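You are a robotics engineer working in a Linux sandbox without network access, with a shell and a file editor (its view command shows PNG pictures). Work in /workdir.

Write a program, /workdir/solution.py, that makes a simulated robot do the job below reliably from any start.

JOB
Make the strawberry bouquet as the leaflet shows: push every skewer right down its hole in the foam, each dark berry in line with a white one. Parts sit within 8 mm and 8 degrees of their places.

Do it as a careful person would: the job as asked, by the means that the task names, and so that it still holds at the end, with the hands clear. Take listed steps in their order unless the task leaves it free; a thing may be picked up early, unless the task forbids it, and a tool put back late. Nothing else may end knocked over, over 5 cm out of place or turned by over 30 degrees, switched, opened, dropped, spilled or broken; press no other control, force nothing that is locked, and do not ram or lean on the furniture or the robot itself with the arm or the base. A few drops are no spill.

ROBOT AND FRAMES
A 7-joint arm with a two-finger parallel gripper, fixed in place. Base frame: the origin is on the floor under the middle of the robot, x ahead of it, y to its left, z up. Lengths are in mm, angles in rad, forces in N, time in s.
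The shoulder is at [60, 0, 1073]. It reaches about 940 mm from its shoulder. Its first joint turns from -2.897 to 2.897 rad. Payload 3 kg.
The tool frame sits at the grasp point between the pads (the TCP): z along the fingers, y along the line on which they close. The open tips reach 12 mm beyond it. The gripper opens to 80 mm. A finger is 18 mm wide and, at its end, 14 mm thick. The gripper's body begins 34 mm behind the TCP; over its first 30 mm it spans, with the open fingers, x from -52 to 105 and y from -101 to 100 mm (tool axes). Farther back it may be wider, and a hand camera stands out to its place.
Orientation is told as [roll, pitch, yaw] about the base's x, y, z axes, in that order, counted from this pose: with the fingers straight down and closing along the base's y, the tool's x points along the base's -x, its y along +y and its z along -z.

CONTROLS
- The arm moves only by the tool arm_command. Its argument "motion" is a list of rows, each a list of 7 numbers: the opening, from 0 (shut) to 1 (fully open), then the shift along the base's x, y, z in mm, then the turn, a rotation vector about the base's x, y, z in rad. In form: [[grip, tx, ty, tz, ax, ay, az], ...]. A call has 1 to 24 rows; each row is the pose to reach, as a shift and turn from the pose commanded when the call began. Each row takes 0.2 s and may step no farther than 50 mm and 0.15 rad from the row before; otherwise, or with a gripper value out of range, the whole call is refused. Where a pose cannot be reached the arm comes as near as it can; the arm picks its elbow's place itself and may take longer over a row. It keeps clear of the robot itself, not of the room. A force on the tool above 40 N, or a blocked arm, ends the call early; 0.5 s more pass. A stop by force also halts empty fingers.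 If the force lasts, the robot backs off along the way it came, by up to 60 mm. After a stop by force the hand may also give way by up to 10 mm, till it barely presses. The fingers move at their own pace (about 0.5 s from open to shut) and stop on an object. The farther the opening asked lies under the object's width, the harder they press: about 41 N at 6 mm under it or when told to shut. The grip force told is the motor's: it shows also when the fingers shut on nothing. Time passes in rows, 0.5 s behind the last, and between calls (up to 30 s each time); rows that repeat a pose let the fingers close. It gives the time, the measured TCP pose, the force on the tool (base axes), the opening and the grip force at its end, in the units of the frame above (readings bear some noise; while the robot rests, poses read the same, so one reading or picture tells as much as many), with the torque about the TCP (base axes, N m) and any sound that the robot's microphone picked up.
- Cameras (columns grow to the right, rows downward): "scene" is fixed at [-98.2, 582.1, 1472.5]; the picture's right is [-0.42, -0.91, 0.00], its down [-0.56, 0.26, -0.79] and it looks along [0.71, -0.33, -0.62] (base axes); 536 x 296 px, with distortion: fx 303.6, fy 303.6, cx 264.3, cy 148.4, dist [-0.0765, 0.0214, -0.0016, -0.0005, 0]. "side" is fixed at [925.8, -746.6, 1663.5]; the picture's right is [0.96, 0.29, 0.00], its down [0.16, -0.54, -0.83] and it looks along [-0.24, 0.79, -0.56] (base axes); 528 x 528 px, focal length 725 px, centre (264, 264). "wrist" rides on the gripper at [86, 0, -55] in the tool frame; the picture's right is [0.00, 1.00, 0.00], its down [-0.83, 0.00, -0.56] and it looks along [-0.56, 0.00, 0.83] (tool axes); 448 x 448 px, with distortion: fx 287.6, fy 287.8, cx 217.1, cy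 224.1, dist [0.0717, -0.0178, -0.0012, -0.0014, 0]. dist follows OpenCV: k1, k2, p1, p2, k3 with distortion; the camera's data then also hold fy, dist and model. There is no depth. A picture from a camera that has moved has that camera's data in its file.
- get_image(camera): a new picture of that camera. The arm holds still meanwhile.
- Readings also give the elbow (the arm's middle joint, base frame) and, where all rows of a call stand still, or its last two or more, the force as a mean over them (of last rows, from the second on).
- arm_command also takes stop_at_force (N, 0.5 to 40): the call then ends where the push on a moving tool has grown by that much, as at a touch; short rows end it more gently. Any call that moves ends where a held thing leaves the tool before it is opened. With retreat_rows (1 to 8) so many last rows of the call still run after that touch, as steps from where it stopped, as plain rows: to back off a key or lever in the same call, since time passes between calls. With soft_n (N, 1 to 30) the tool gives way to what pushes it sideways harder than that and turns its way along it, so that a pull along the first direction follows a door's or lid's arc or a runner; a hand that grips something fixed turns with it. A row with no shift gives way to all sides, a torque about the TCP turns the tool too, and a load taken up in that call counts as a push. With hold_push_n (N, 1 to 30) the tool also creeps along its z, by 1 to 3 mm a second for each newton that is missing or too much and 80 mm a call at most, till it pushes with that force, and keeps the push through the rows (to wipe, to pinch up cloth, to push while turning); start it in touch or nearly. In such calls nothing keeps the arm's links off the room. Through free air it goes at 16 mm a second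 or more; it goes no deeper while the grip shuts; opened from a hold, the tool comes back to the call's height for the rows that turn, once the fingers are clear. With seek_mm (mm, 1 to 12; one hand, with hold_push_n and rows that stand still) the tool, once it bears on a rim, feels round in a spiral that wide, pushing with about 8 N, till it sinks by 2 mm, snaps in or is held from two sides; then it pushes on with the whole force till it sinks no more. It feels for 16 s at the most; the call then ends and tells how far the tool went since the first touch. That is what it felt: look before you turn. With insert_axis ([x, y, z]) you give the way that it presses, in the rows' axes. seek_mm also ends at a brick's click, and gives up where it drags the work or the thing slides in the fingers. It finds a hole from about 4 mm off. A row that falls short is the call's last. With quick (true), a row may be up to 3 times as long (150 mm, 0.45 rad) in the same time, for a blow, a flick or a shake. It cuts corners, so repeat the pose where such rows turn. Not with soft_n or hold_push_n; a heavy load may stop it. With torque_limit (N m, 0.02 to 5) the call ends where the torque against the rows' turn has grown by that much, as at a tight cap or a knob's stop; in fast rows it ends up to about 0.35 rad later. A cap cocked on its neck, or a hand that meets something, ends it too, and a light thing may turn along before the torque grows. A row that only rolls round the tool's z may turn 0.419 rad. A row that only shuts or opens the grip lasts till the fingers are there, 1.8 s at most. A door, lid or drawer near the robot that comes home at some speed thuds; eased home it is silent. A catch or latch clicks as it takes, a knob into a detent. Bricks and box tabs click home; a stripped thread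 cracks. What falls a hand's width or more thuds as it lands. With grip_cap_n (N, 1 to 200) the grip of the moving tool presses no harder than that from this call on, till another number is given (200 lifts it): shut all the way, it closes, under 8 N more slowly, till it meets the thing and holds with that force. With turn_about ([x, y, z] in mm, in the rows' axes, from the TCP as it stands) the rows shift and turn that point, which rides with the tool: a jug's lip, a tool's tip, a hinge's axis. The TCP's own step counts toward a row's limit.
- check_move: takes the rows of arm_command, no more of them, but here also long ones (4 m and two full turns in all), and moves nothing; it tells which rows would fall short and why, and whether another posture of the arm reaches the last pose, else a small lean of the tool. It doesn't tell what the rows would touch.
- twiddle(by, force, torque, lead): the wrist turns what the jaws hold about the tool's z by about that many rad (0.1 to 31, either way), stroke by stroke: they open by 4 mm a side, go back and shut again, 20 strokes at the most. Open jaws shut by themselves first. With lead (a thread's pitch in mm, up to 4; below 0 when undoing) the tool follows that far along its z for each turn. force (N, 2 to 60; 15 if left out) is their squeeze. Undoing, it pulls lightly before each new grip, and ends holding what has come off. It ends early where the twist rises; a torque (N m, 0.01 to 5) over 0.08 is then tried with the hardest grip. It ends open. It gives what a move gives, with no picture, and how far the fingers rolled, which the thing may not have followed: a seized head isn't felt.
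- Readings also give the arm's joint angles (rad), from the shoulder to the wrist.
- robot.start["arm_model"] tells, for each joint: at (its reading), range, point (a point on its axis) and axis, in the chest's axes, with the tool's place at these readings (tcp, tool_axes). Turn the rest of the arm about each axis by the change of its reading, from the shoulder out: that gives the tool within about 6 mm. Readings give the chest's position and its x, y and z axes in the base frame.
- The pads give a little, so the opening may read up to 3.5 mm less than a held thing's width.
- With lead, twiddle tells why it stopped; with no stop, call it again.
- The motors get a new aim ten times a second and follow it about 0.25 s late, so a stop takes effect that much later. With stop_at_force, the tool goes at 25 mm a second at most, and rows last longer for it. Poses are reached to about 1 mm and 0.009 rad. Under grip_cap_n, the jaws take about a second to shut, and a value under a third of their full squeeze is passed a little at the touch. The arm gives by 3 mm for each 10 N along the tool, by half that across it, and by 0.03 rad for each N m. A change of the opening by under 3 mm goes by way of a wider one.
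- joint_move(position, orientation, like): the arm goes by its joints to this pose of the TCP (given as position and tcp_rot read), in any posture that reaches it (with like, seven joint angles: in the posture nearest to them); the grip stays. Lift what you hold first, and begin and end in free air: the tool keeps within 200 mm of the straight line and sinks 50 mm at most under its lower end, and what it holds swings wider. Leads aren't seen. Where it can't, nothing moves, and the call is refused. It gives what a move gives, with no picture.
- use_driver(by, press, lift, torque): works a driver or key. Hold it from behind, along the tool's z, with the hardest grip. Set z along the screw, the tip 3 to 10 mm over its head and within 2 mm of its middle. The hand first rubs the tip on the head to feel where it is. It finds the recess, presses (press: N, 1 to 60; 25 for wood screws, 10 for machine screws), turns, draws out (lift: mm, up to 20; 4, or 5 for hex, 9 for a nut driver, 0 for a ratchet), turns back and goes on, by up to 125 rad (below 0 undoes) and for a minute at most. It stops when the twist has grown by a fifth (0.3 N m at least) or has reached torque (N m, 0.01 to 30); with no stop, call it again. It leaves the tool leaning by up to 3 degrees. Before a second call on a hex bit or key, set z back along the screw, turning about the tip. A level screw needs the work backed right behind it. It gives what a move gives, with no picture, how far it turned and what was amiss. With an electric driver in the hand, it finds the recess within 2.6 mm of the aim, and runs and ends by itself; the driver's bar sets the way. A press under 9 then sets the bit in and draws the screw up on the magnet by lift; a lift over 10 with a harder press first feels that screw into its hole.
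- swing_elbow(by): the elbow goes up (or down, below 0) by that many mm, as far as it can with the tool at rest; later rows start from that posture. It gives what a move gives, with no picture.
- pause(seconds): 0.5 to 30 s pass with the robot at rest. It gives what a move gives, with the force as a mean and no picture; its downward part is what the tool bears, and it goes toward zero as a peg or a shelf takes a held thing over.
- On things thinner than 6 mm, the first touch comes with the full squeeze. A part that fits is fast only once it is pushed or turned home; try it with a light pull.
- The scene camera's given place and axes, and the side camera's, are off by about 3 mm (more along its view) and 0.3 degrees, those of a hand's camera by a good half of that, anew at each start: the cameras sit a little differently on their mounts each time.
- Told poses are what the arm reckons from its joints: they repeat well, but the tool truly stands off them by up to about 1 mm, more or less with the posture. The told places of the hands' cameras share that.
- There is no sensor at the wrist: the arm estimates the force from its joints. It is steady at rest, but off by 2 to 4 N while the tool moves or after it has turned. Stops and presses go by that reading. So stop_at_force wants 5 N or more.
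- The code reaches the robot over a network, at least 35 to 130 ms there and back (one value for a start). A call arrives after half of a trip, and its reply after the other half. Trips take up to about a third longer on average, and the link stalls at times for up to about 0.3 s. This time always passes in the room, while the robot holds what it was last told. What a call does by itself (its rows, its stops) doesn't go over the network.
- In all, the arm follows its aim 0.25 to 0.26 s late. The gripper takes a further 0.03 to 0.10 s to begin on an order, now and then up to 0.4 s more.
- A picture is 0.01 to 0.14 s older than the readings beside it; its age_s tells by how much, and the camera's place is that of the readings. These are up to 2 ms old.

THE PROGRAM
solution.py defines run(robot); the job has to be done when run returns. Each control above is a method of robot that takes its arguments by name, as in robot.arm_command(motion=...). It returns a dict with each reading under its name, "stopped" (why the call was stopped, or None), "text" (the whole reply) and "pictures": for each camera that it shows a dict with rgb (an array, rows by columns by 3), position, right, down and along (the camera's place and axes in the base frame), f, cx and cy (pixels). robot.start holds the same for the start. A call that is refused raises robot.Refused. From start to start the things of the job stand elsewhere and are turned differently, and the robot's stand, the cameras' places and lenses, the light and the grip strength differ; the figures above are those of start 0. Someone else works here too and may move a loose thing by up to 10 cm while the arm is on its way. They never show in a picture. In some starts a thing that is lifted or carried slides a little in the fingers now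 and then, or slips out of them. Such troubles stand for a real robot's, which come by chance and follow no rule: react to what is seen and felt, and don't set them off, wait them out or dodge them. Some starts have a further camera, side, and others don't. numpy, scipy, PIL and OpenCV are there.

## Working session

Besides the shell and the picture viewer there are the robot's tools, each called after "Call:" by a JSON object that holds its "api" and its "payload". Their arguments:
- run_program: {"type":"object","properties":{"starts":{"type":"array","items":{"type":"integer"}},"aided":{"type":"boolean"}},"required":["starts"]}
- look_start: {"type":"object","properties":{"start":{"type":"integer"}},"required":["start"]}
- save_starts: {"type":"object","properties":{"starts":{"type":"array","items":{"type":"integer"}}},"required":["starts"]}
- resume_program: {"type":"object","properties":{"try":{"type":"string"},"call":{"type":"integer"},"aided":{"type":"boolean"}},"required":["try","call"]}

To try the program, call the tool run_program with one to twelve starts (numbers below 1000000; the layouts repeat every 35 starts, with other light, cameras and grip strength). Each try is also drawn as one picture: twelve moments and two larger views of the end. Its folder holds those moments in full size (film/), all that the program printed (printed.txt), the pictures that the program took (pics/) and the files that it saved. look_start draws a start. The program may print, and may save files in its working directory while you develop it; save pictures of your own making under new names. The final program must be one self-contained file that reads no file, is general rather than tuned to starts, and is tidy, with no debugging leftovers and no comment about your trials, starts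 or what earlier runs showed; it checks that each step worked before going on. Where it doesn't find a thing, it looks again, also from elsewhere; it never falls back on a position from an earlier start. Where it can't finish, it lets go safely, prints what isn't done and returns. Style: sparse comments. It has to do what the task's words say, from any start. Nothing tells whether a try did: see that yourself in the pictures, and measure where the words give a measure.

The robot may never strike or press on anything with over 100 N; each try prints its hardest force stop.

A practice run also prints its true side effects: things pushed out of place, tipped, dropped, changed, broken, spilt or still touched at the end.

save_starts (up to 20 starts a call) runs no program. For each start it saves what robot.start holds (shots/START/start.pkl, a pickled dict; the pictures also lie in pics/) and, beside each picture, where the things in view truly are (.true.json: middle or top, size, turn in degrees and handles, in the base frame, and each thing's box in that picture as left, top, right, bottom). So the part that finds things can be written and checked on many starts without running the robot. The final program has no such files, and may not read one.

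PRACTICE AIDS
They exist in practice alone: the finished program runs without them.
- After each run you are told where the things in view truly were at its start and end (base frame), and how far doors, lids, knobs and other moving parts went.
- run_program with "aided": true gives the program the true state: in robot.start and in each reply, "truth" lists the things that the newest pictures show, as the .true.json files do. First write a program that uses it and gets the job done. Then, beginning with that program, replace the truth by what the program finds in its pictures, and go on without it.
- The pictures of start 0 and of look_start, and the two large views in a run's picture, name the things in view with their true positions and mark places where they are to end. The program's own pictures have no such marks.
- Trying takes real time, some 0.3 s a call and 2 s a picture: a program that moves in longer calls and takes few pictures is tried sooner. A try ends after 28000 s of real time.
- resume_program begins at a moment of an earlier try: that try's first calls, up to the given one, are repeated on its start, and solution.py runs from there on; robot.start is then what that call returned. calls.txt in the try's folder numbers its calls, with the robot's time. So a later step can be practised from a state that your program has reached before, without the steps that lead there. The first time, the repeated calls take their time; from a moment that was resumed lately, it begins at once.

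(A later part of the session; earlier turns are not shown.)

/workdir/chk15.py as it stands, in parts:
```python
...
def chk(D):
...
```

Call:
{"api": "run_program", "payload": {"starts": [846300,72431,25663,679405,842992,348185,100978,603959,877736,658249,137932]}}

```text
start 846300: the program ran to its end; ended at 508 s after 327 calls; force stops 0; side effects: none; picture: runs/032_start846300/film.png
truly, at the start (base frame, mm): weighted tin planter pot middle [601.0, 327.0, 799.0], turned -66.0 degrees; heart pick middle [864.0, 87.0, 857.0], turned -76.0 degrees; pearl berry pop middle [400.0, 554.0, 837.0], turned -61.0 degrees; pearl berry pop middle [473.0, 423.0, 837.0], turned -61.0 degrees; pearl berry pop middle [876.0, 206.0, 837.0], turned -76.0 degrees; pearl berry pop middle [912.0, 61.0, 837.0], turned -76.0 degrees; pink berry pop middle [330.0, 516.0, 819.0], turned -61.0 degrees; dark berry pop middle [816.0, 114.0, 819.0], turned -76.0 degrees; pink berry pop middle [366.0, 450.0, 819.0], turned -61.0 degrees; dark berry pop middle [798.0, 187.0, 819.0], turned -76.0 degrees; pink berry pop middle [403.0, 385.0, 819.0], turned -61.0 degrees; dark berry pop middle [436.0, 489.0, 819.0], turned -61.0 degrees; pink berry pop middle [834.0, 42.0, 819.0], turned -76.0 degrees; dark berry pop middle [894.0, 134.0, 819.0], turned -76.0 degrees
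truly, at the end (base frame, mm): weighted tin planter pot middle [601.0, 327.0, 799.0], turned -66.0 degrees; heart pick middle [599.0, 325.0, 933.0], turned -66.0 degrees; pearl berry pop middle [616.0, 365.0, 909.0], turned -104.0 degrees; pearl berry pop middle [639.0, 312.0, 909.0], turned -117.0 degrees; pearl berry pop middle [562.0, 342.0, 909.0], turned -107.0 degrees; pearl berry pop middle [586.0, 289.0, 909.0], turned -15.0 degrees; pink berry pop middle [661.0, 354.0, 886.0], turned 45.0 degrees; dark berry pop middle [577.0, 266.0, 886.0], turned -41.0 degrees; pink berry pop middle [541.0, 301.0, 886.0], turned -113.0 degrees; dark berry pop middle [662.0, 304.0, 886.0], turned -167.0 degrees; pink berry pop middle [574.0, 387.0, 886.0], turned -44.0 degrees; dark berry pop middle [540.0, 351.0, 886.0], turned 14.0 degrees; pink berry pop middle [627.0, 267.0, 886.0], turned -34.0 degrees; dark berry pop middle [624.0, 388.0, 886.0], turned 13.0 degrees
truly, parts that move: pink treat box lid flap turns from 90 (shut) to 0 (open) degrees: 0 at the start, 0 to 0 on the way, 0 at the end; light switch rocker turns from -7 (shut) to 7 (open) degrees: 7 at the start, 7 to 7 on the way, 7 at the end
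The bouquet is finished.

start 72431: the program ran to its end; ended at 446 s after 318 calls; force stops 0; side effects: none; picture: runs/032_start72431/film.png
truly, at the start (base frame, mm): weighted tin planter pot middle [606.0, 302.0, 799.0], turned -27.0 degrees; heart pick middle [706.0, 26.0, 857.0], turned -40.0 degrees; pearl berry pop middle [395.0, 580.0, 837.0], turned -27.0 degrees; pearl berry pop middle [529.0, 513.0, 837.0], turned -27.0 degrees; pearl berry pop middle [645.0, 129.0, 837.0], turned -40.0 degrees; pearl berry pop middle [760.0, 33.0, 837.0], turned -40.0 degrees; pink berry pop middle [359.0, 509.0, 819.0], turned -27.0 degrees; dark berry pop middle [651.0, 19.0, 819.0], turned -40.0 degrees; pink berry pop middle [426.0, 475.0, 819.0], turned -27.0 degrees; dark berry pop middle [594.0, 68.0, 819.0], turned -40.0 degrees; pink berry pop middle [493.0, 441.0, 819.0], turned -27.0 degrees; dark berry pop middle [462.0, 547.0, 819.0], turned -27.0 degrees; pink berry pop middle [709.0, -29.0, 819.0], turned -40.0 degrees; dark berry pop middle [703.0, 81.0, 819.0], turned -40.0 degrees; drying stand middle [444.0, 512.0, 753.0], turned -27.0 degrees
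truly, at the end (base frame, mm): weighted tin planter pot middle [606.0, 302.0, 799.0], turned -27.0 degrees; heart pick middle [608.0, 304.0, 933.0], turned -27.0 degrees; pearl berry pop middle [618.0, 263.0, 909.0], turned -66.0 degrees; pearl berry pop middle [645.0, 314.0, 909.0], turned -49.0 degrees; pearl berry pop middle [594.0, 342.0, 909.0], turned -15.0 degrees; pearl berry pop middle [567.0, 289.0, 909.0], turned -8.0 degrees; pink berry pop middle [665.0, 272.0, 886.0], turned 26.0 degrees; dark berry pop middle [669.0, 322.0, 886.0], turned -98.0 degrees; pink berry pop middle [637.0, 360.0, 886.0], turned -65.0 degrees; dark berry pop middle [544.0, 282.0, 886.0], turned 128.0 degrees; pink berry pop middle [548.0, 333.0, 886.0], turned -113.0 degrees; dark berry pop middle [626.0, 240.0, 886.0], turned -12.0 degrees; pink berry pop middle [576.0, 244.0, 886.0], turned -47.0 degrees; dark berry pop middle [587.0, 365.0, 886.0], turned 25.0 degrees
truly, parts that move: pink treat box lid flap turns from 90 (shut) to 0 (open) degrees: 0 at the start, 0 to 0 on the way, 0 at the end
The bouquet is finished.

start 25663: the program ran to its end; ended at 505 s after 339 calls; force stops 0; side effects: none; picture: runs/032_start25663/film.png
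truly, at the start (base frame, mm): weighted tin planter pot middle [691.0, -258.0, 799.0], turned -106.0 degrees; heart pick middle [572.0, -552.0, 857.0], turned -93.0 degrees; pearl berry pop middle [676.0, 131.0, 837.0], turned -75.0 degrees; pearl berry pop middle [715.0, -14.0, 837.0], turned -75.0 degrees; pearl berry pop middle [618.0, -441.0, 837.0], turned -93.0 degrees; pearl berry pop middle [610.0, -591.0, 837.0], turned -93.0 degrees; pink berry pop middle [599.0, 110.0, 819.0], turned -75.0 degrees; dark berry pop middle [534.0, -512.0, 819.0], turned -93.0 degrees; pink berry pop middle [619.0, 37.0, 819.0], turned -75.0 degrees; dark berry pop middle [538.0, -437.0, 819.0], turned -93.0 degrees; pink berry pop middle [638.0, -35.0, 819.0], turned -75.0 degrees; dark berry pop middle [696.0, 58.0, 819.0], turned -75.0 degrees; pink berry pop middle [530.0, -587.0, 819.0], turned -93.0 degrees; dark berry pop middle [614.0, -516.0, 819.0], turned -93.0 degrees; drying stand middle [658.0, 48.0, 753.0], turned -75.0 degrees
truly, at the end (base frame, mm): weighted tin planter pot middle [691.0, -258.0, 799.0], turned -107.0 degrees; heart pick middle [693.0, -259.0, 933.0], turned -106.0 degrees; pearl berry pop middle [671.0, -222.0, 909.0], turned 148.0 degrees; pearl berry pop middle [728.0, -239.0, 909.0], turned -104.0 degrees; pearl berry pop middle [655.0, -277.0, 909.0], turned -36.0 degrees; pearl berry pop middle [711.0, -294.0, 909.0], turned -97.0 degrees; pink berry pop middle [628.0, -240.0, 886.0], turned -179.0 degrees; dark berry pop middle [633.0, -289.0, 886.0], turned -54.0 degrees; pink berry pop middle [672.0, -321.0, 886.0], turned -53.0 degrees; dark berry pop middle [749.0, -228.0, 886.0], turned -52.0 degrees; pink berry pop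 middle [710.0, -195.0, 886.0], turned 131.0 degrees; dark berry pop middle [723.0, -316.0, 886.0], turned -160.0 degrees; pink berry pop middle [754.0, -277.0, 886.0], turned -179.0 degrees; dark berry pop middle [661.0, -201.0, 886.0], turned 12.0 degrees
truly, parts that move: pink treat box lid flap turns from 90 (shut) to 0 (open) degrees: 0 at the start, 0 to 0 on the way, 0 at the end
The bouquet is finished.

start 679405: the program ran to its end; ended at 525 s after 365 calls; force stops 0; side effects: none; picture: runs/032_start679405/film.png
truly, at the start (base frame, mm): weighted tin planter pot middle [650.0, 327.0, 799.0], turned -51.0 degrees; heart pick middle [803.0, 34.0, 857.0], turned -14.0 degrees; pearl berry pop middle [429.0, 637.0, 837.0], turned -38.0 degrees; pearl berry pop middle [547.0, 545.0, 837.0], turned -38.0 degrees; pearl berry pop middle [704.0, 100.0, 837.0], turned -14.0 degrees; pearl berry pop middle [849.0, 63.0, 837.0], turned -14.0 degrees; pink berry pop middle [380.0, 574.0, 819.0], turned -38.0 degrees; dark berry pop middle [757.0, 4.0, 819.0], turned -14.0 degrees; pink berry pop middle [439.0, 528.0, 819.0], turned -38.0 degrees; dark berry pop middle [684.0, 23.0, 819.0], turned -14.0 degrees; pink berry pop middle [498.0, 482.0, 819.0], turned -38.0 degrees; dark berry pop middle [488.0, 591.0, 819.0], turned -38.0 degrees; pink berry pop middle [829.0, -14.0, 819.0], turned -14.0 degrees; dark berry pop middle [776.0, 82.0, 819.0], turned -14.0 degrees
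truly, at the end (base frame, mm): weighted tin planter pot middle [650.0, 327.0, 799.0], turned -51.0 degrees; heart pick middle [653.0, 327.0, 933.0], turned -51.0 degrees; pearl berry pop middle [646.0, 286.0, 909.0], turned -20.0 degrees; pearl berry pop middle [691.0, 323.0, 909.0], turned -89.0 degrees; pearl berry pop middle [655.0, 368.0, 909.0], turned 0.0 degrees; pearl berry pop middle [610.0, 332.0, 909.0], turned -2.0 degrees; pink berry pop middle [599.0, 286.0, 886.0], turned -129.0 degrees; dark berry pop middle [585.0, 334.0, 886.0], turned 106.0 degrees; pink berry pop middle [609.0, 378.0, 886.0], turned -19.0 degrees; dark berry pop middle [658.0, 392.0, 886.0], turned 5.0 degrees; pink berry pop middle [702.0, 367.0, 886.0], turned -121.0 degrees; dark berry pop middle [716.0, 320.0, 886.0], turned -104.0 degrees; pink berry pop middle [692.0, 276.0, 886.0], turned 88.0 degrees; dark berry pop middle [644.0, 262.0, 886.0], turned 39.0 degrees
truly, parts that move: light switch rocker turns from -7 (shut) to 7 (open) degrees: 7 at the start, 7 to 7 on the way, 7 at the end; pink treat box lid flap turns from 90 (shut) to 0 (open) degrees: 0 at the start, 0 to 0 on the way, 0 at the end
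Setback: the pink skewer left the fingers.
The bouquet is finished.

start 842992: the program ran to its end; ended at 542 s after 371 calls; force stops 0; side effects: none; picture: runs/032_start842992/film.png
truly, at the start (base frame, mm): weighted tin planter pot middle [638.0, 329.0, 799.0], turned -34.0 degrees; heart pick middle [785.0, -2.0, 857.0], turned -74.0 degrees; pearl berry pop middle [395.0, 536.0, 837.0], turned -37.0 degrees; pearl berry pop middle [515.0, 446.0, 837.0], turned -37.0 degrees; pearl berry pop middle [793.0, 118.0, 837.0], turned -74.0 degrees; pearl berry pop middle [834.0, -27.0, 837.0], turned -74.0 degrees; pink berry pop middle [347.0, 472.0, 819.0], turned -37.0 degrees; dark berry pop middle [737.0, 24.0, 819.0], turned -74.0 degrees; pink berry pop middle [407.0, 427.0, 819.0], turned -37.0 degrees; dark berry pop middle [716.0, 96.0, 819.0], turned -74.0 degrees; pink berry pop middle [467.0, 382.0, 819.0], turned -37.0 degrees; dark berry pop middle [455.0, 491.0, 819.0], turned -37.0 degrees; pink berry pop middle [757.0, -48.0, 819.0], turned -74.0 degrees; dark berry pop middle [814.0, 46.0, 819.0], turned -74.0 degrees; drying stand middle [432.0, 459.0, 753.0], turned -37.0 degrees
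truly, at the end (base frame, mm): weighted tin planter pot middle [639.0, 329.0, 799.0], turned -34.0 degrees; heart pick middle [638.0, 331.0, 933.0], turned -34.0 degrees; pearl berry pop middle [598.0, 321.0, 909.0], turned -145.0 degrees; pearl berry pop middle [679.0, 337.0, 909.0], turned -56.0 degrees; pearl berry pop middle [632.0, 369.0, 909.0], turned -52.0 degrees; pearl berry pop middle [647.0, 289.0, 909.0], turned 11.0 degrees; pink berry pop middle [584.0, 366.0, 886.0], turned 20.0 degrees; dark berry pop middle [703.0, 341.0, 886.0], turned -90.0 degrees; pink berry pop middle [603.0, 274.0, 886.0], turned -62.0 degrees; dark berry pop middle [652.0, 265.0, 886.0], turned -18.0 degrees; pink berry pop middle [693.0, 292.0, 886.0], turned 14.0 degrees; dark berry pop middle [626.0, 393.0, 886.0], turned -11.0 degrees; pink berry pop middle [675.0, 383.0, 886.0], turned -144.0 degrees; dark berry pop middle [574.0, 316.0, 886.0], turned 70.0 degrees
truly, parts that move: pink treat box lid flap turns from 90 (shut) to 0 (open) degrees: 0 at the start, 0 to 0 on the way, 0 at the end
Setback: the white skewer left the fingers.
Setback: the pink skewer slid in the fingers.
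The bouquet is finished.

start 348185: the program ran to its end; ended at 536 s after 352 calls; force stops 0; side effects: none; picture: runs/032_start348185/film.png
truly, at the start (base frame, mm): weighted tin planter pot middle [599.0, 293.0, 799.0], turned -47.0 degrees; heart pick middle [863.0, 87.0, 857.0], turned -51.0 degrees; pearl berry pop middle [403.0, 480.0, 837.0], turned -43.0 degrees; pearl berry pop middle [512.0, 377.0, 837.0], turned -43.0 degrees; pearl berry pop middle [822.0, 200.0, 837.0], turned -51.0 degrees; pearl berry pop middle [918.0, 84.0, 837.0], turned -51.0 degrees; pink berry pop middle [348.0, 422.0, 819.0], turned -43.0 degrees; dark berry pop middle [808.0, 91.0, 819.0], turned -51.0 degrees; pink berry pop middle [403.0, 371.0, 819.0], turned -43.0 degrees; dark berry pop middle [761.0, 149.0, 819.0], turned -51.0 degrees; pink berry pop middle [457.0, 319.0, 819.0], turned -43.0 degrees; dark berry pop middle [457.0, 429.0, 819.0], turned -43.0 degrees; pink berry pop middle [856.0, 33.0, 819.0], turned -51.0 degrees; dark berry pop middle [870.0, 142.0, 819.0], turned -51.0 degrees
truly, at the end (base frame, mm): weighted tin planter pot middle [599.0, 293.0, 799.0], turned -47.0 degrees; heart pick middle [602.0, 294.0, 933.0], turned -46.0 degrees; pearl berry pop middle [640.0, 292.0, 909.0], turned -79.0 degrees; pearl berry pop middle [600.0, 334.0, 909.0], turned -54.0 degrees; pearl berry pop middle [558.0, 295.0, 909.0], turned -51.0 degrees; pearl berry pop middle [597.0, 252.0, 909.0], turned -5.0 degrees; pink berry pop middle [554.0, 341.0, 886.0], turned 162.0 degrees; dark berry pop middle [665.0, 292.0, 886.0], turned -89.0 degrees; pink berry pop middle [644.0, 246.0, 886.0], turned 16.0 degrees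; dark berry pop middle [601.0, 359.0, 886.0], turned 9.0 degrees; pink berry pop middle [551.0, 248.0, 886.0], turned -104.0 degrees; dark berry pop middle [534.0, 296.0, 886.0], turned 51.0 degrees; pink berry pop middle [646.0, 339.0, 886.0], turned -93.0 degrees; dark berry pop middle [598.0, 228.0, 886.0], turned -7.0 degrees
truly, parts that move: pink treat box lid flap turns from 90 (shut) to 0 (open) degrees: 0 at the start, 0 to 0 on the way, 0 at the end
Setback: the pink skewer slid in the fingers.
The bouquet is finished.

start 100978: the program ran to its end; ended at 648 s after 451 calls; force stops 0; side effects: none; picture: runs/032_start100978/film.png
truly, at the start (base frame, mm): weighted tin planter pot middle [611.0, 333.0, 799.0], turned -35.0 degrees; heart pick middle [810.0, 140.0, 857.0], turned -19.0 degrees; pearl berry pop middle [393.0, 554.0, 837.0], turned -48.0 degrees; pearl berry pop middle [494.0, 443.0, 837.0], turned -48.0 degrees; pearl berry pop middle [716.0, 214.0, 837.0], turned -19.0 degrees; pearl berry pop middle [858.0, 167.0, 837.0], turned -19.0 degrees; pink berry pop middle [334.0, 501.0, 819.0], turned -48.0 degrees; dark berry pop middle [762.0, 115.0, 819.0], turned -19.0 degrees; pink berry pop middle [384.0, 445.0, 819.0], turned -48.0 degrees; dark berry pop middle [691.0, 139.0, 819.0], turned -19.0 degrees; pink berry pop middle [434.0, 389.0, 819.0], turned -48.0 degrees; dark berry pop middle [444.0, 499.0, 819.0], turned -48.0 degrees; pink berry pop middle [833.0, 91.0, 819.0], turned -19.0 degrees; dark berry pop middle [787.0, 191.0, 819.0], turned -19.0 degrees; drying stand middle [414.0, 472.0, 753.0], turned -48.0 degrees
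truly, at the end (base frame, mm): weighted tin planter pot middle [611.0, 333.0, 799.0], turned -35.0 degrees; heart pick middle [613.0, 332.0, 933.0], turned -36.0 degrees; pearl berry pop middle [605.0, 374.0, 909.0], turned -69.0 degrees; pearl berry pop middle [652.0, 340.0, 909.0], turned -71.0 degrees; pearl berry pop middle [571.0, 327.0, 909.0], turned -59.0 degrees; pearl berry pop middle [617.0, 293.0, 909.0], turned 3.0 degrees; pink berry pop middle [574.0, 280.0, 886.0], turned 38.0 degrees; dark berry pop middle [622.0, 269.0, 886.0], turned 50.0 degrees; pink berry pop middle [557.0, 371.0, 886.0], turned -13.0 degrees; dark berry pop middle [600.0, 398.0, 886.0], turned 29.0 degrees; pink berry pop middle [649.0, 387.0, 886.0], turned 170.0 degrees; dark berry pop middle [676.0, 345.0, 886.0], turned -114.0 degrees; pink berry pop middle [665.0, 295.0, 886.0], turned -141.0 degrees; dark berry pop middle [546.0, 323.0, 886.0], turned 84.0 degrees
truly, parts that move: pink treat box lid flap turns from 90 (shut) to 0 (open) degrees: 0 at the start, 0 to 0 on the way, 0 at the end
Setback: the white skewer left the fingers.
Setback: the pink skewer left the fingers.
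Setback: the pink skewer left the fingers.
Setback: the pink skewer left the fingers.
Setback: the dark skewer left the fingers.
Setback: the dark skewer left the fingers.
The bouquet is finished.

start 603959: the program ran to its end; ended at 593 s after 388 calls; force stops 0; side effects: none; picture: runs/032_start603959/film.png
truly, at the start (base frame, mm): weighted tin planter pot middle [661.0, 289.0, 799.0], turned -60.0 degrees; heart pick middle [841.0, 55.0, 857.0], turned -22.0 degrees; pearl berry pop middle [504.0, 585.0, 837.0], turned -50.0 degrees; pearl berry pop middle [601.0, 471.0, 837.0], turned -50.0 degrees; pearl berry pop middle [751.0, 134.0, 837.0], turned -22.0 degrees; pearl berry pop middle [890.0, 79.0, 837.0], turned -22.0 degrees; pink berry pop middle [443.0, 533.0, 819.0], turned -50.0 degrees; dark berry pop middle [791.0, 32.0, 819.0], turned -22.0 degrees; pink berry pop middle [492.0, 476.0, 819.0], turned -50.0 degrees; dark berry pop middle [721.0, 61.0, 819.0], turned -22.0 degrees; pink berry pop middle [540.0, 419.0, 819.0], turned -50.0 degrees; dark berry pop middle [553.0, 528.0, 819.0], turned -50.0 degrees; pink berry pop middle [860.0, 4.0, 819.0], turned -22.0 degrees; dark berry pop middle [821.0, 107.0, 819.0], turned -22.0 degrees; drying stand middle [523.0, 503.0, 753.0], turned -50.0 degrees
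truly, at the end (base frame, mm): weighted tin planter pot middle [662.0, 289.0, 799.0], turned -60.0 degrees; heart pick middle [663.0, 291.0, 933.0], turned -60.0 degrees; pearl berry pop middle [673.0, 329.0, 909.0], turned -89.0 degrees; pearl berry pop middle [622.0, 300.0, 909.0], turned -82.0 degrees; pearl berry pop middle [701.0, 279.0, 909.0], turned -38.0 degrees; pearl berry pop middle [650.0, 250.0, 909.0], turned 10.0 degrees; pink berry pop middle [719.0, 321.0, 886.0], turned -28.0 degrees; dark berry pop middle [725.0, 272.0, 886.0], turned -22.0 degrees; pink berry pop middle [694.0, 232.0, 886.0], turned -32.0 degrees; dark berry pop middle [598.0, 307.0, 886.0], turned 103.0 degrees; pink berry pop middle [629.0, 346.0, 886.0], turned -30.0 degrees; dark berry pop middle [644.0, 226.0, 886.0], turned -55.0 degrees; pink berry pop middle [605.0, 257.0, 886.0], turned -123.0 degrees; dark berry pop middle [679.0, 353.0, 886.0], turned -27.0 degrees
truly, parts that move: light switch rocker turns from -7 (shut) to 7 (open) degrees: 7 at the start, 7 to 7 on the way, 7 at the end; pink treat box lid flap turns from 90 (shut) to 0 (open) degrees: 0 at the start, 0 to 0 on the way, 0 at the end
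Setback: the white skewer left the fingers.
Setback: the pink skewer slid in the fingers.
The bouquet is finished.

start 877736: the program ran to its end; ended at 526 s after 335 calls; force stops 0; side effects: none; picture: runs/032_start877736/film.png
truly, at the start (base frame, mm): weighted tin planter pot middle [635.0, 284.0, 799.0], turned -82.0 degrees; heart pick middle [817.0, 17.0, 857.0], turned -71.0 degrees; pearl berry pop middle [381.0, 476.0, 837.0], turned -32.0 degrees; pearl berry pop middle [508.0, 397.0, 837.0], turned -32.0 degrees; pearl berry pop middle [819.0, 136.0, 837.0], turned -71.0 degrees; pearl berry pop middle [867.0, -6.0, 837.0], turned -71.0 degrees; pink berry pop middle [339.0, 408.0, 819.0], turned -32.0 degrees; dark berry pop middle [767.0, 40.0, 819.0], turned -71.0 degrees; pink berry pop middle [402.0, 368.0, 819.0], turned -32.0 degrees; dark berry pop middle [743.0, 111.0, 819.0], turned -71.0 degrees; pink berry pop middle [466.0, 329.0, 819.0], turned -32.0 degrees; dark berry pop middle [444.0, 436.0, 819.0], turned -32.0 degrees; pink berry pop middle [791.0, -31.0, 819.0], turned -71.0 degrees; dark berry pop middle [843.0, 65.0, 819.0], turned -71.0 degrees; drying stand middle [424.0, 403.0, 753.0], turned -32.0 degrees
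truly, at the end (base frame, mm): weighted tin planter pot middle [635.0, 284.0, 799.0], turned -82.0 degrees; heart pick middle [637.0, 285.0, 933.0], turned -82.0 degrees; pearl berry pop middle [610.0, 252.0, 909.0], turned -41.0 degrees; pearl berry pop middle [660.0, 317.0, 909.0], turned -90.0 degrees; pearl berry pop middle [668.0, 260.0, 909.0], turned -103.0 degrees; pearl berry pop middle [602.0, 309.0, 909.0], turned -84.0 degrees; pink berry pop middle [626.0, 349.0, 886.0], turned -84.0 degrees; dark berry pop middle [687.0, 245.0, 886.0], turned -143.0 degrees; pink berry pop middle [644.0, 219.0, 886.0], turned -28.0 degrees; dark berry pop middle [596.0, 232.0, 886.0], turned -76.0 degrees; pink berry pop middle [570.0, 276.0, 886.0], turned 19.0 degrees; dark berry pop middle [583.0, 324.0, 886.0], turned 26.0 degrees; pink berry pop middle [700.0, 292.0, 886.0], turned -55.0 degrees; dark berry pop middle [675.0, 336.0, 886.0], turned -4.0 degrees
truly, parts that move: pink treat box lid flap turns from 90 (shut) to 0 (open) degrees: 0 at the start, 0 to 0 on the way, 0 at the end
The bouquet is finished.

start 658249: the program ran to its end; ended at 456 s after 321 calls; force stops 0; side effects: none; picture: runs/032_start658249/film.png
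truly, at the start (base frame, mm): weighted tin planter pot middle [663.0, 295.0, 799.0], turned -40.0 degrees; heart pick middle [861.0, 121.0, 857.0], turned -53.0 degrees; pearl berry pop middle [449.0, 580.0, 837.0], turned -27.0 degrees; pearl berry pop middle [583.0, 513.0, 837.0], turned -27.0 degrees; pearl berry pop middle [824.0, 235.0, 837.0], turned -53.0 degrees; pearl berry pop middle [915.0, 116.0, 837.0], turned -53.0 degrees; pink berry pop middle [413.0, 509.0, 819.0], turned -27.0 degrees; dark berry pop middle [806.0, 127.0, 819.0], turned -53.0 degrees; pink berry pop middle [480.0, 475.0, 819.0], turned -27.0 degrees; dark berry pop middle [761.0, 186.0, 819.0], turned -53.0 degrees; pink berry pop middle [547.0, 442.0, 819.0], turned -27.0 degrees; dark berry pop middle [516.0, 547.0, 819.0], turned -27.0 degrees; pink berry pop middle [852.0, 67.0, 819.0], turned -53.0 degrees; dark berry pop middle [870.0, 175.0, 819.0], turned -53.0 degrees
truly, at the end (base frame, mm): weighted tin planter pot middle [663.0, 295.0, 799.0], turned -40.0 degrees; heart pick middle [662.0, 297.0, 933.0], turned -40.0 degrees; pearl berry pop middle [660.0, 336.0, 909.0], turned -48.0 degrees; pearl berry pop middle [622.0, 291.0, 909.0], turned -51.0 degrees; pearl berry pop middle [704.0, 299.0, 909.0], turned -81.0 degrees; pearl berry pop middle [666.0, 254.0, 909.0], turned -19.0 degrees; pink berry pop middle [613.0, 337.0, 886.0], turned 14.0 degrees; dark berry pop middle [658.0, 360.0, 886.0], turned -6.0 degrees; pink berry pop middle [713.0, 253.0, 886.0], turned 12.0 degrees; dark berry pop middle [729.0, 300.0, 886.0], turned -136.0 degrees; pink berry pop middle [621.0, 245.0, 886.0], turned -50.0 degrees; dark berry pop middle [598.0, 290.0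, 886.0], turned 60.0 degrees; pink berry pop middle [705.0, 345.0, 886.0], turned -146.0 degrees; dark berry pop middle [668.0, 230.0, 886.0], turned 3.0 degrees
truly, parts that move: light switch rocker turns from -7 (shut) to 7 (open) degrees: 7 at the start, 7 to 7 on the way, 7 at the end; pink treat box lid flap turns from 90 (shut) to 0 (open) degrees: 0 at the start, 0 to 0 on the way, 0 at the end
The bouquet is finished.

start 137932: the program ran to its end; ended at 482 s after 327 calls; force stops 0; side effects: none; picture: runs/032_start137932/film.png
truly, at the start (base frame, mm): weighted tin planter pot middle [639.0, 338.0, 799.0], turned -27.0 degrees; heart pick middle [814.0, 81.0, 857.0], turned -34.0 degrees; pearl berry pop middle [407.0, 569.0, 837.0], turned -26.0 degrees; pearl berry pop middle [542.0, 503.0, 837.0], turned -26.0 degrees; pearl berry pop middle [743.0, 177.0, 837.0], turned -34.0 degrees; pearl berry pop middle [868.0, 93.0, 837.0], turned -34.0 degrees; pink berry pop middle [372.0, 497.0, 819.0], turned -26.0 degrees; dark berry pop middle [761.0, 69.0, 819.0], turned -34.0 degrees; pink berry pop middle [439.0, 464.0, 819.0], turned -26.0 degrees; dark berry pop middle [698.0, 110.0, 819.0], turned -34.0 degrees; pink berry pop middle [506.0, 431.0, 819.0], turned -26.0 degrees; dark berry pop middle [474.0, 536.0, 819.0], turned -26.0 degrees; pink berry pop middle [823.0, 27.0, 819.0], turned -34.0 degrees; dark berry pop middle [805.0, 135.0, 819.0], turned -34.0 degrees; drying stand middle [457.0, 501.0, 753.0], turned -26.0 degrees
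truly, at the end (base frame, mm): weighted tin planter pot middle [639.0, 338.0, 799.0], turned -26.0 degrees; heart pick middle [639.0, 340.0, 933.0], turned -26.0 degrees; pearl berry pop middle [601.0, 325.0, 909.0], turned -127.0 degrees; pearl berry pop middle [626.0, 377.0, 909.0], turned -34.0 degrees; pearl berry pop middle [652.0, 299.0, 909.0], turned 54.0 degrees; pearl berry pop middle [678.0, 352.0, 909.0], turned -8.0 degrees; pink berry pop middle [698.0, 309.0, 886.0], turned -4.0 degrees; dark berry pop middle [702.0, 359.0, 886.0], turned -80.0 degrees; pink berry pop middle [581.0, 367.0, 886.0], turned -116.0 degrees; dark berry pop middle [618.0, 400.0, 886.0], turned 26.0 degrees; pink berry pop middle [610.0, 280.0, 886.0], turned -63.0 degrees; dark berry pop middle [660.0, 276.0, 886.0], turned -1.0 degrees; pink berry pop middle [668.0, 397.0, 886.0], turned -133.0 degrees; dark berry pop middle [577.0, 318.0, 886.0], turned 102.0 degrees
truly, parts that move: pink treat box lid flap turns from 90 (shut) to 0 (open) degrees: 0 at the start, 0 to 0 on the way, 0 at the end; light switch rocker turns from -7 (shut) to 7 (open) degrees: 7 at the start, 7 to 7 on the way, 7 at the end
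The bouquet is finished.
```

```bash
cd /workdir && cat > chk32.py <<'EOF'
from chk15 import chk
chk({846300:"601 327 -66 599 325 -66 616 365 639 312 562 342 586 289 661 354 577 266 541 301 662 304 574 387 540 351 627 267 624 388",
72431:"606 302 -27 608 304 -27 618 263 645 314 594 342 567 289 665 272 669 322 637 360 544 282 548 333 626 240 576 244 587 365",
25663:"691 -258 -107 693 -259 -106 671 -222 728 -239 655 -277 711 -294 628 -240 633 -289 672 -321 749 -228 710 -195 723 -316 754 -277 661 -201",
679405:"650 327 -51 653 327 -51 646 286 691 323 655 368 610 332 599 286 585 334 609 378 658 392 702 367 716 320 692 276 644 262",
842992:"639 329 -34 638 331 -34 598 321 679 337 632 369 647 289 584 366 703 341 603 274 652 265 693 292 626 393 675 383 574 316",
348185:"599 293 -47 602 294 -46 640 292 600 334 558 295 597 252 554 341 665 292 644 246 601 359 551 248 534 296 646 339 598 228",
100978:"611 333 -35 613 332 -36 605 374 652 340 571 327 617 293 574 280 622 269 557 371 600 398 649 387 676 345 665 295 546 323",
603959:"662 289 -60 663 291 -60 673 329 622 300 701 279 650 250 719 321 725 272 694 232 598 307 629 346 644 226 605 257 679 353",
877736:"635 284 -82 637 285 -82 610 252 660 317 668 260 602 309 626 349 687 245 644 219 596 232 570 276 583 324 700 292 675 336",
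658249:"663 295 -40 662 297 -40 660 336 622 291 704 299 666 254 613 337 658 360 713 253 729 300 621 245 598 290 705 345 668 230",
137932:"639 338 -26 639 340 -26 601 325 626 377 652 299 678 352 698 309 702 359 581 367 618 400 610 280 660 276 668 397 577 318"})
EOF
python3 chk32.py
cat runs/028_*/printed.txt runs/029_*/printed.txt runs/032_*/printed.txt | sed -E 's/(white|pink|dark) skewer/berry/' | sort | uniq -c
grep -l -E "(white|pink|dark) skewer" runs/028_*/printed.txt runs/029_*/printed.txt runs/032_*/printed.txt | wc -l
cmp solution.py runs/032_start137932/solution.py && cmp solution.py runs/028_start4189/solution.py && echo "final file = tested file"
```

```text
846300 holes 13 worst mm 2.8 heart deg 0.0 dark-white bearing deg 0.9
72431 holes 13 worst mm 2.8 heart deg 0.0 dark-white bearing deg 0.8
25663 holes 13 worst mm 2.2 heart deg 1.0 dark-white bearing deg 1.3
679405 holes 13 worst mm 3.0 heart deg 0.0 dark-white bearing deg 1.0
842992 holes 13 worst mm 2.2 heart deg 0.0 dark-white bearing deg 1.6
348185 holes 13 worst mm 3.2 heart deg 1.0 dark-white bearing deg 1.9
100978 holes 13 worst mm 2.2 heart deg -1.0 dark-white bearing deg 1.3
603959 holes 13 worst mm 2.2 heart deg 0.0 dark-white bearing deg 1.2
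877736 holes 13 worst mm 2.2 heart deg 0.0 dark-white bearing deg 1.1
658249 holes 13 worst mm 2.2 heart deg 0.0 dark-white bearing deg 1.2
137932 holes 13 worst mm 2.0 heart deg 0.0 dark-white bearing deg 1.3
      1 Not done: 1 heart not in the foam.
      2 Setback: no heart skewer is to be seen in the stands.
     13 Setback: the berry left the fingers.
      5 Setback: the berry slid in the fingers.
      1 Setback: the heart skewer left the fingers.
     34 The bouquet is finished.
10
final file = tested file
```

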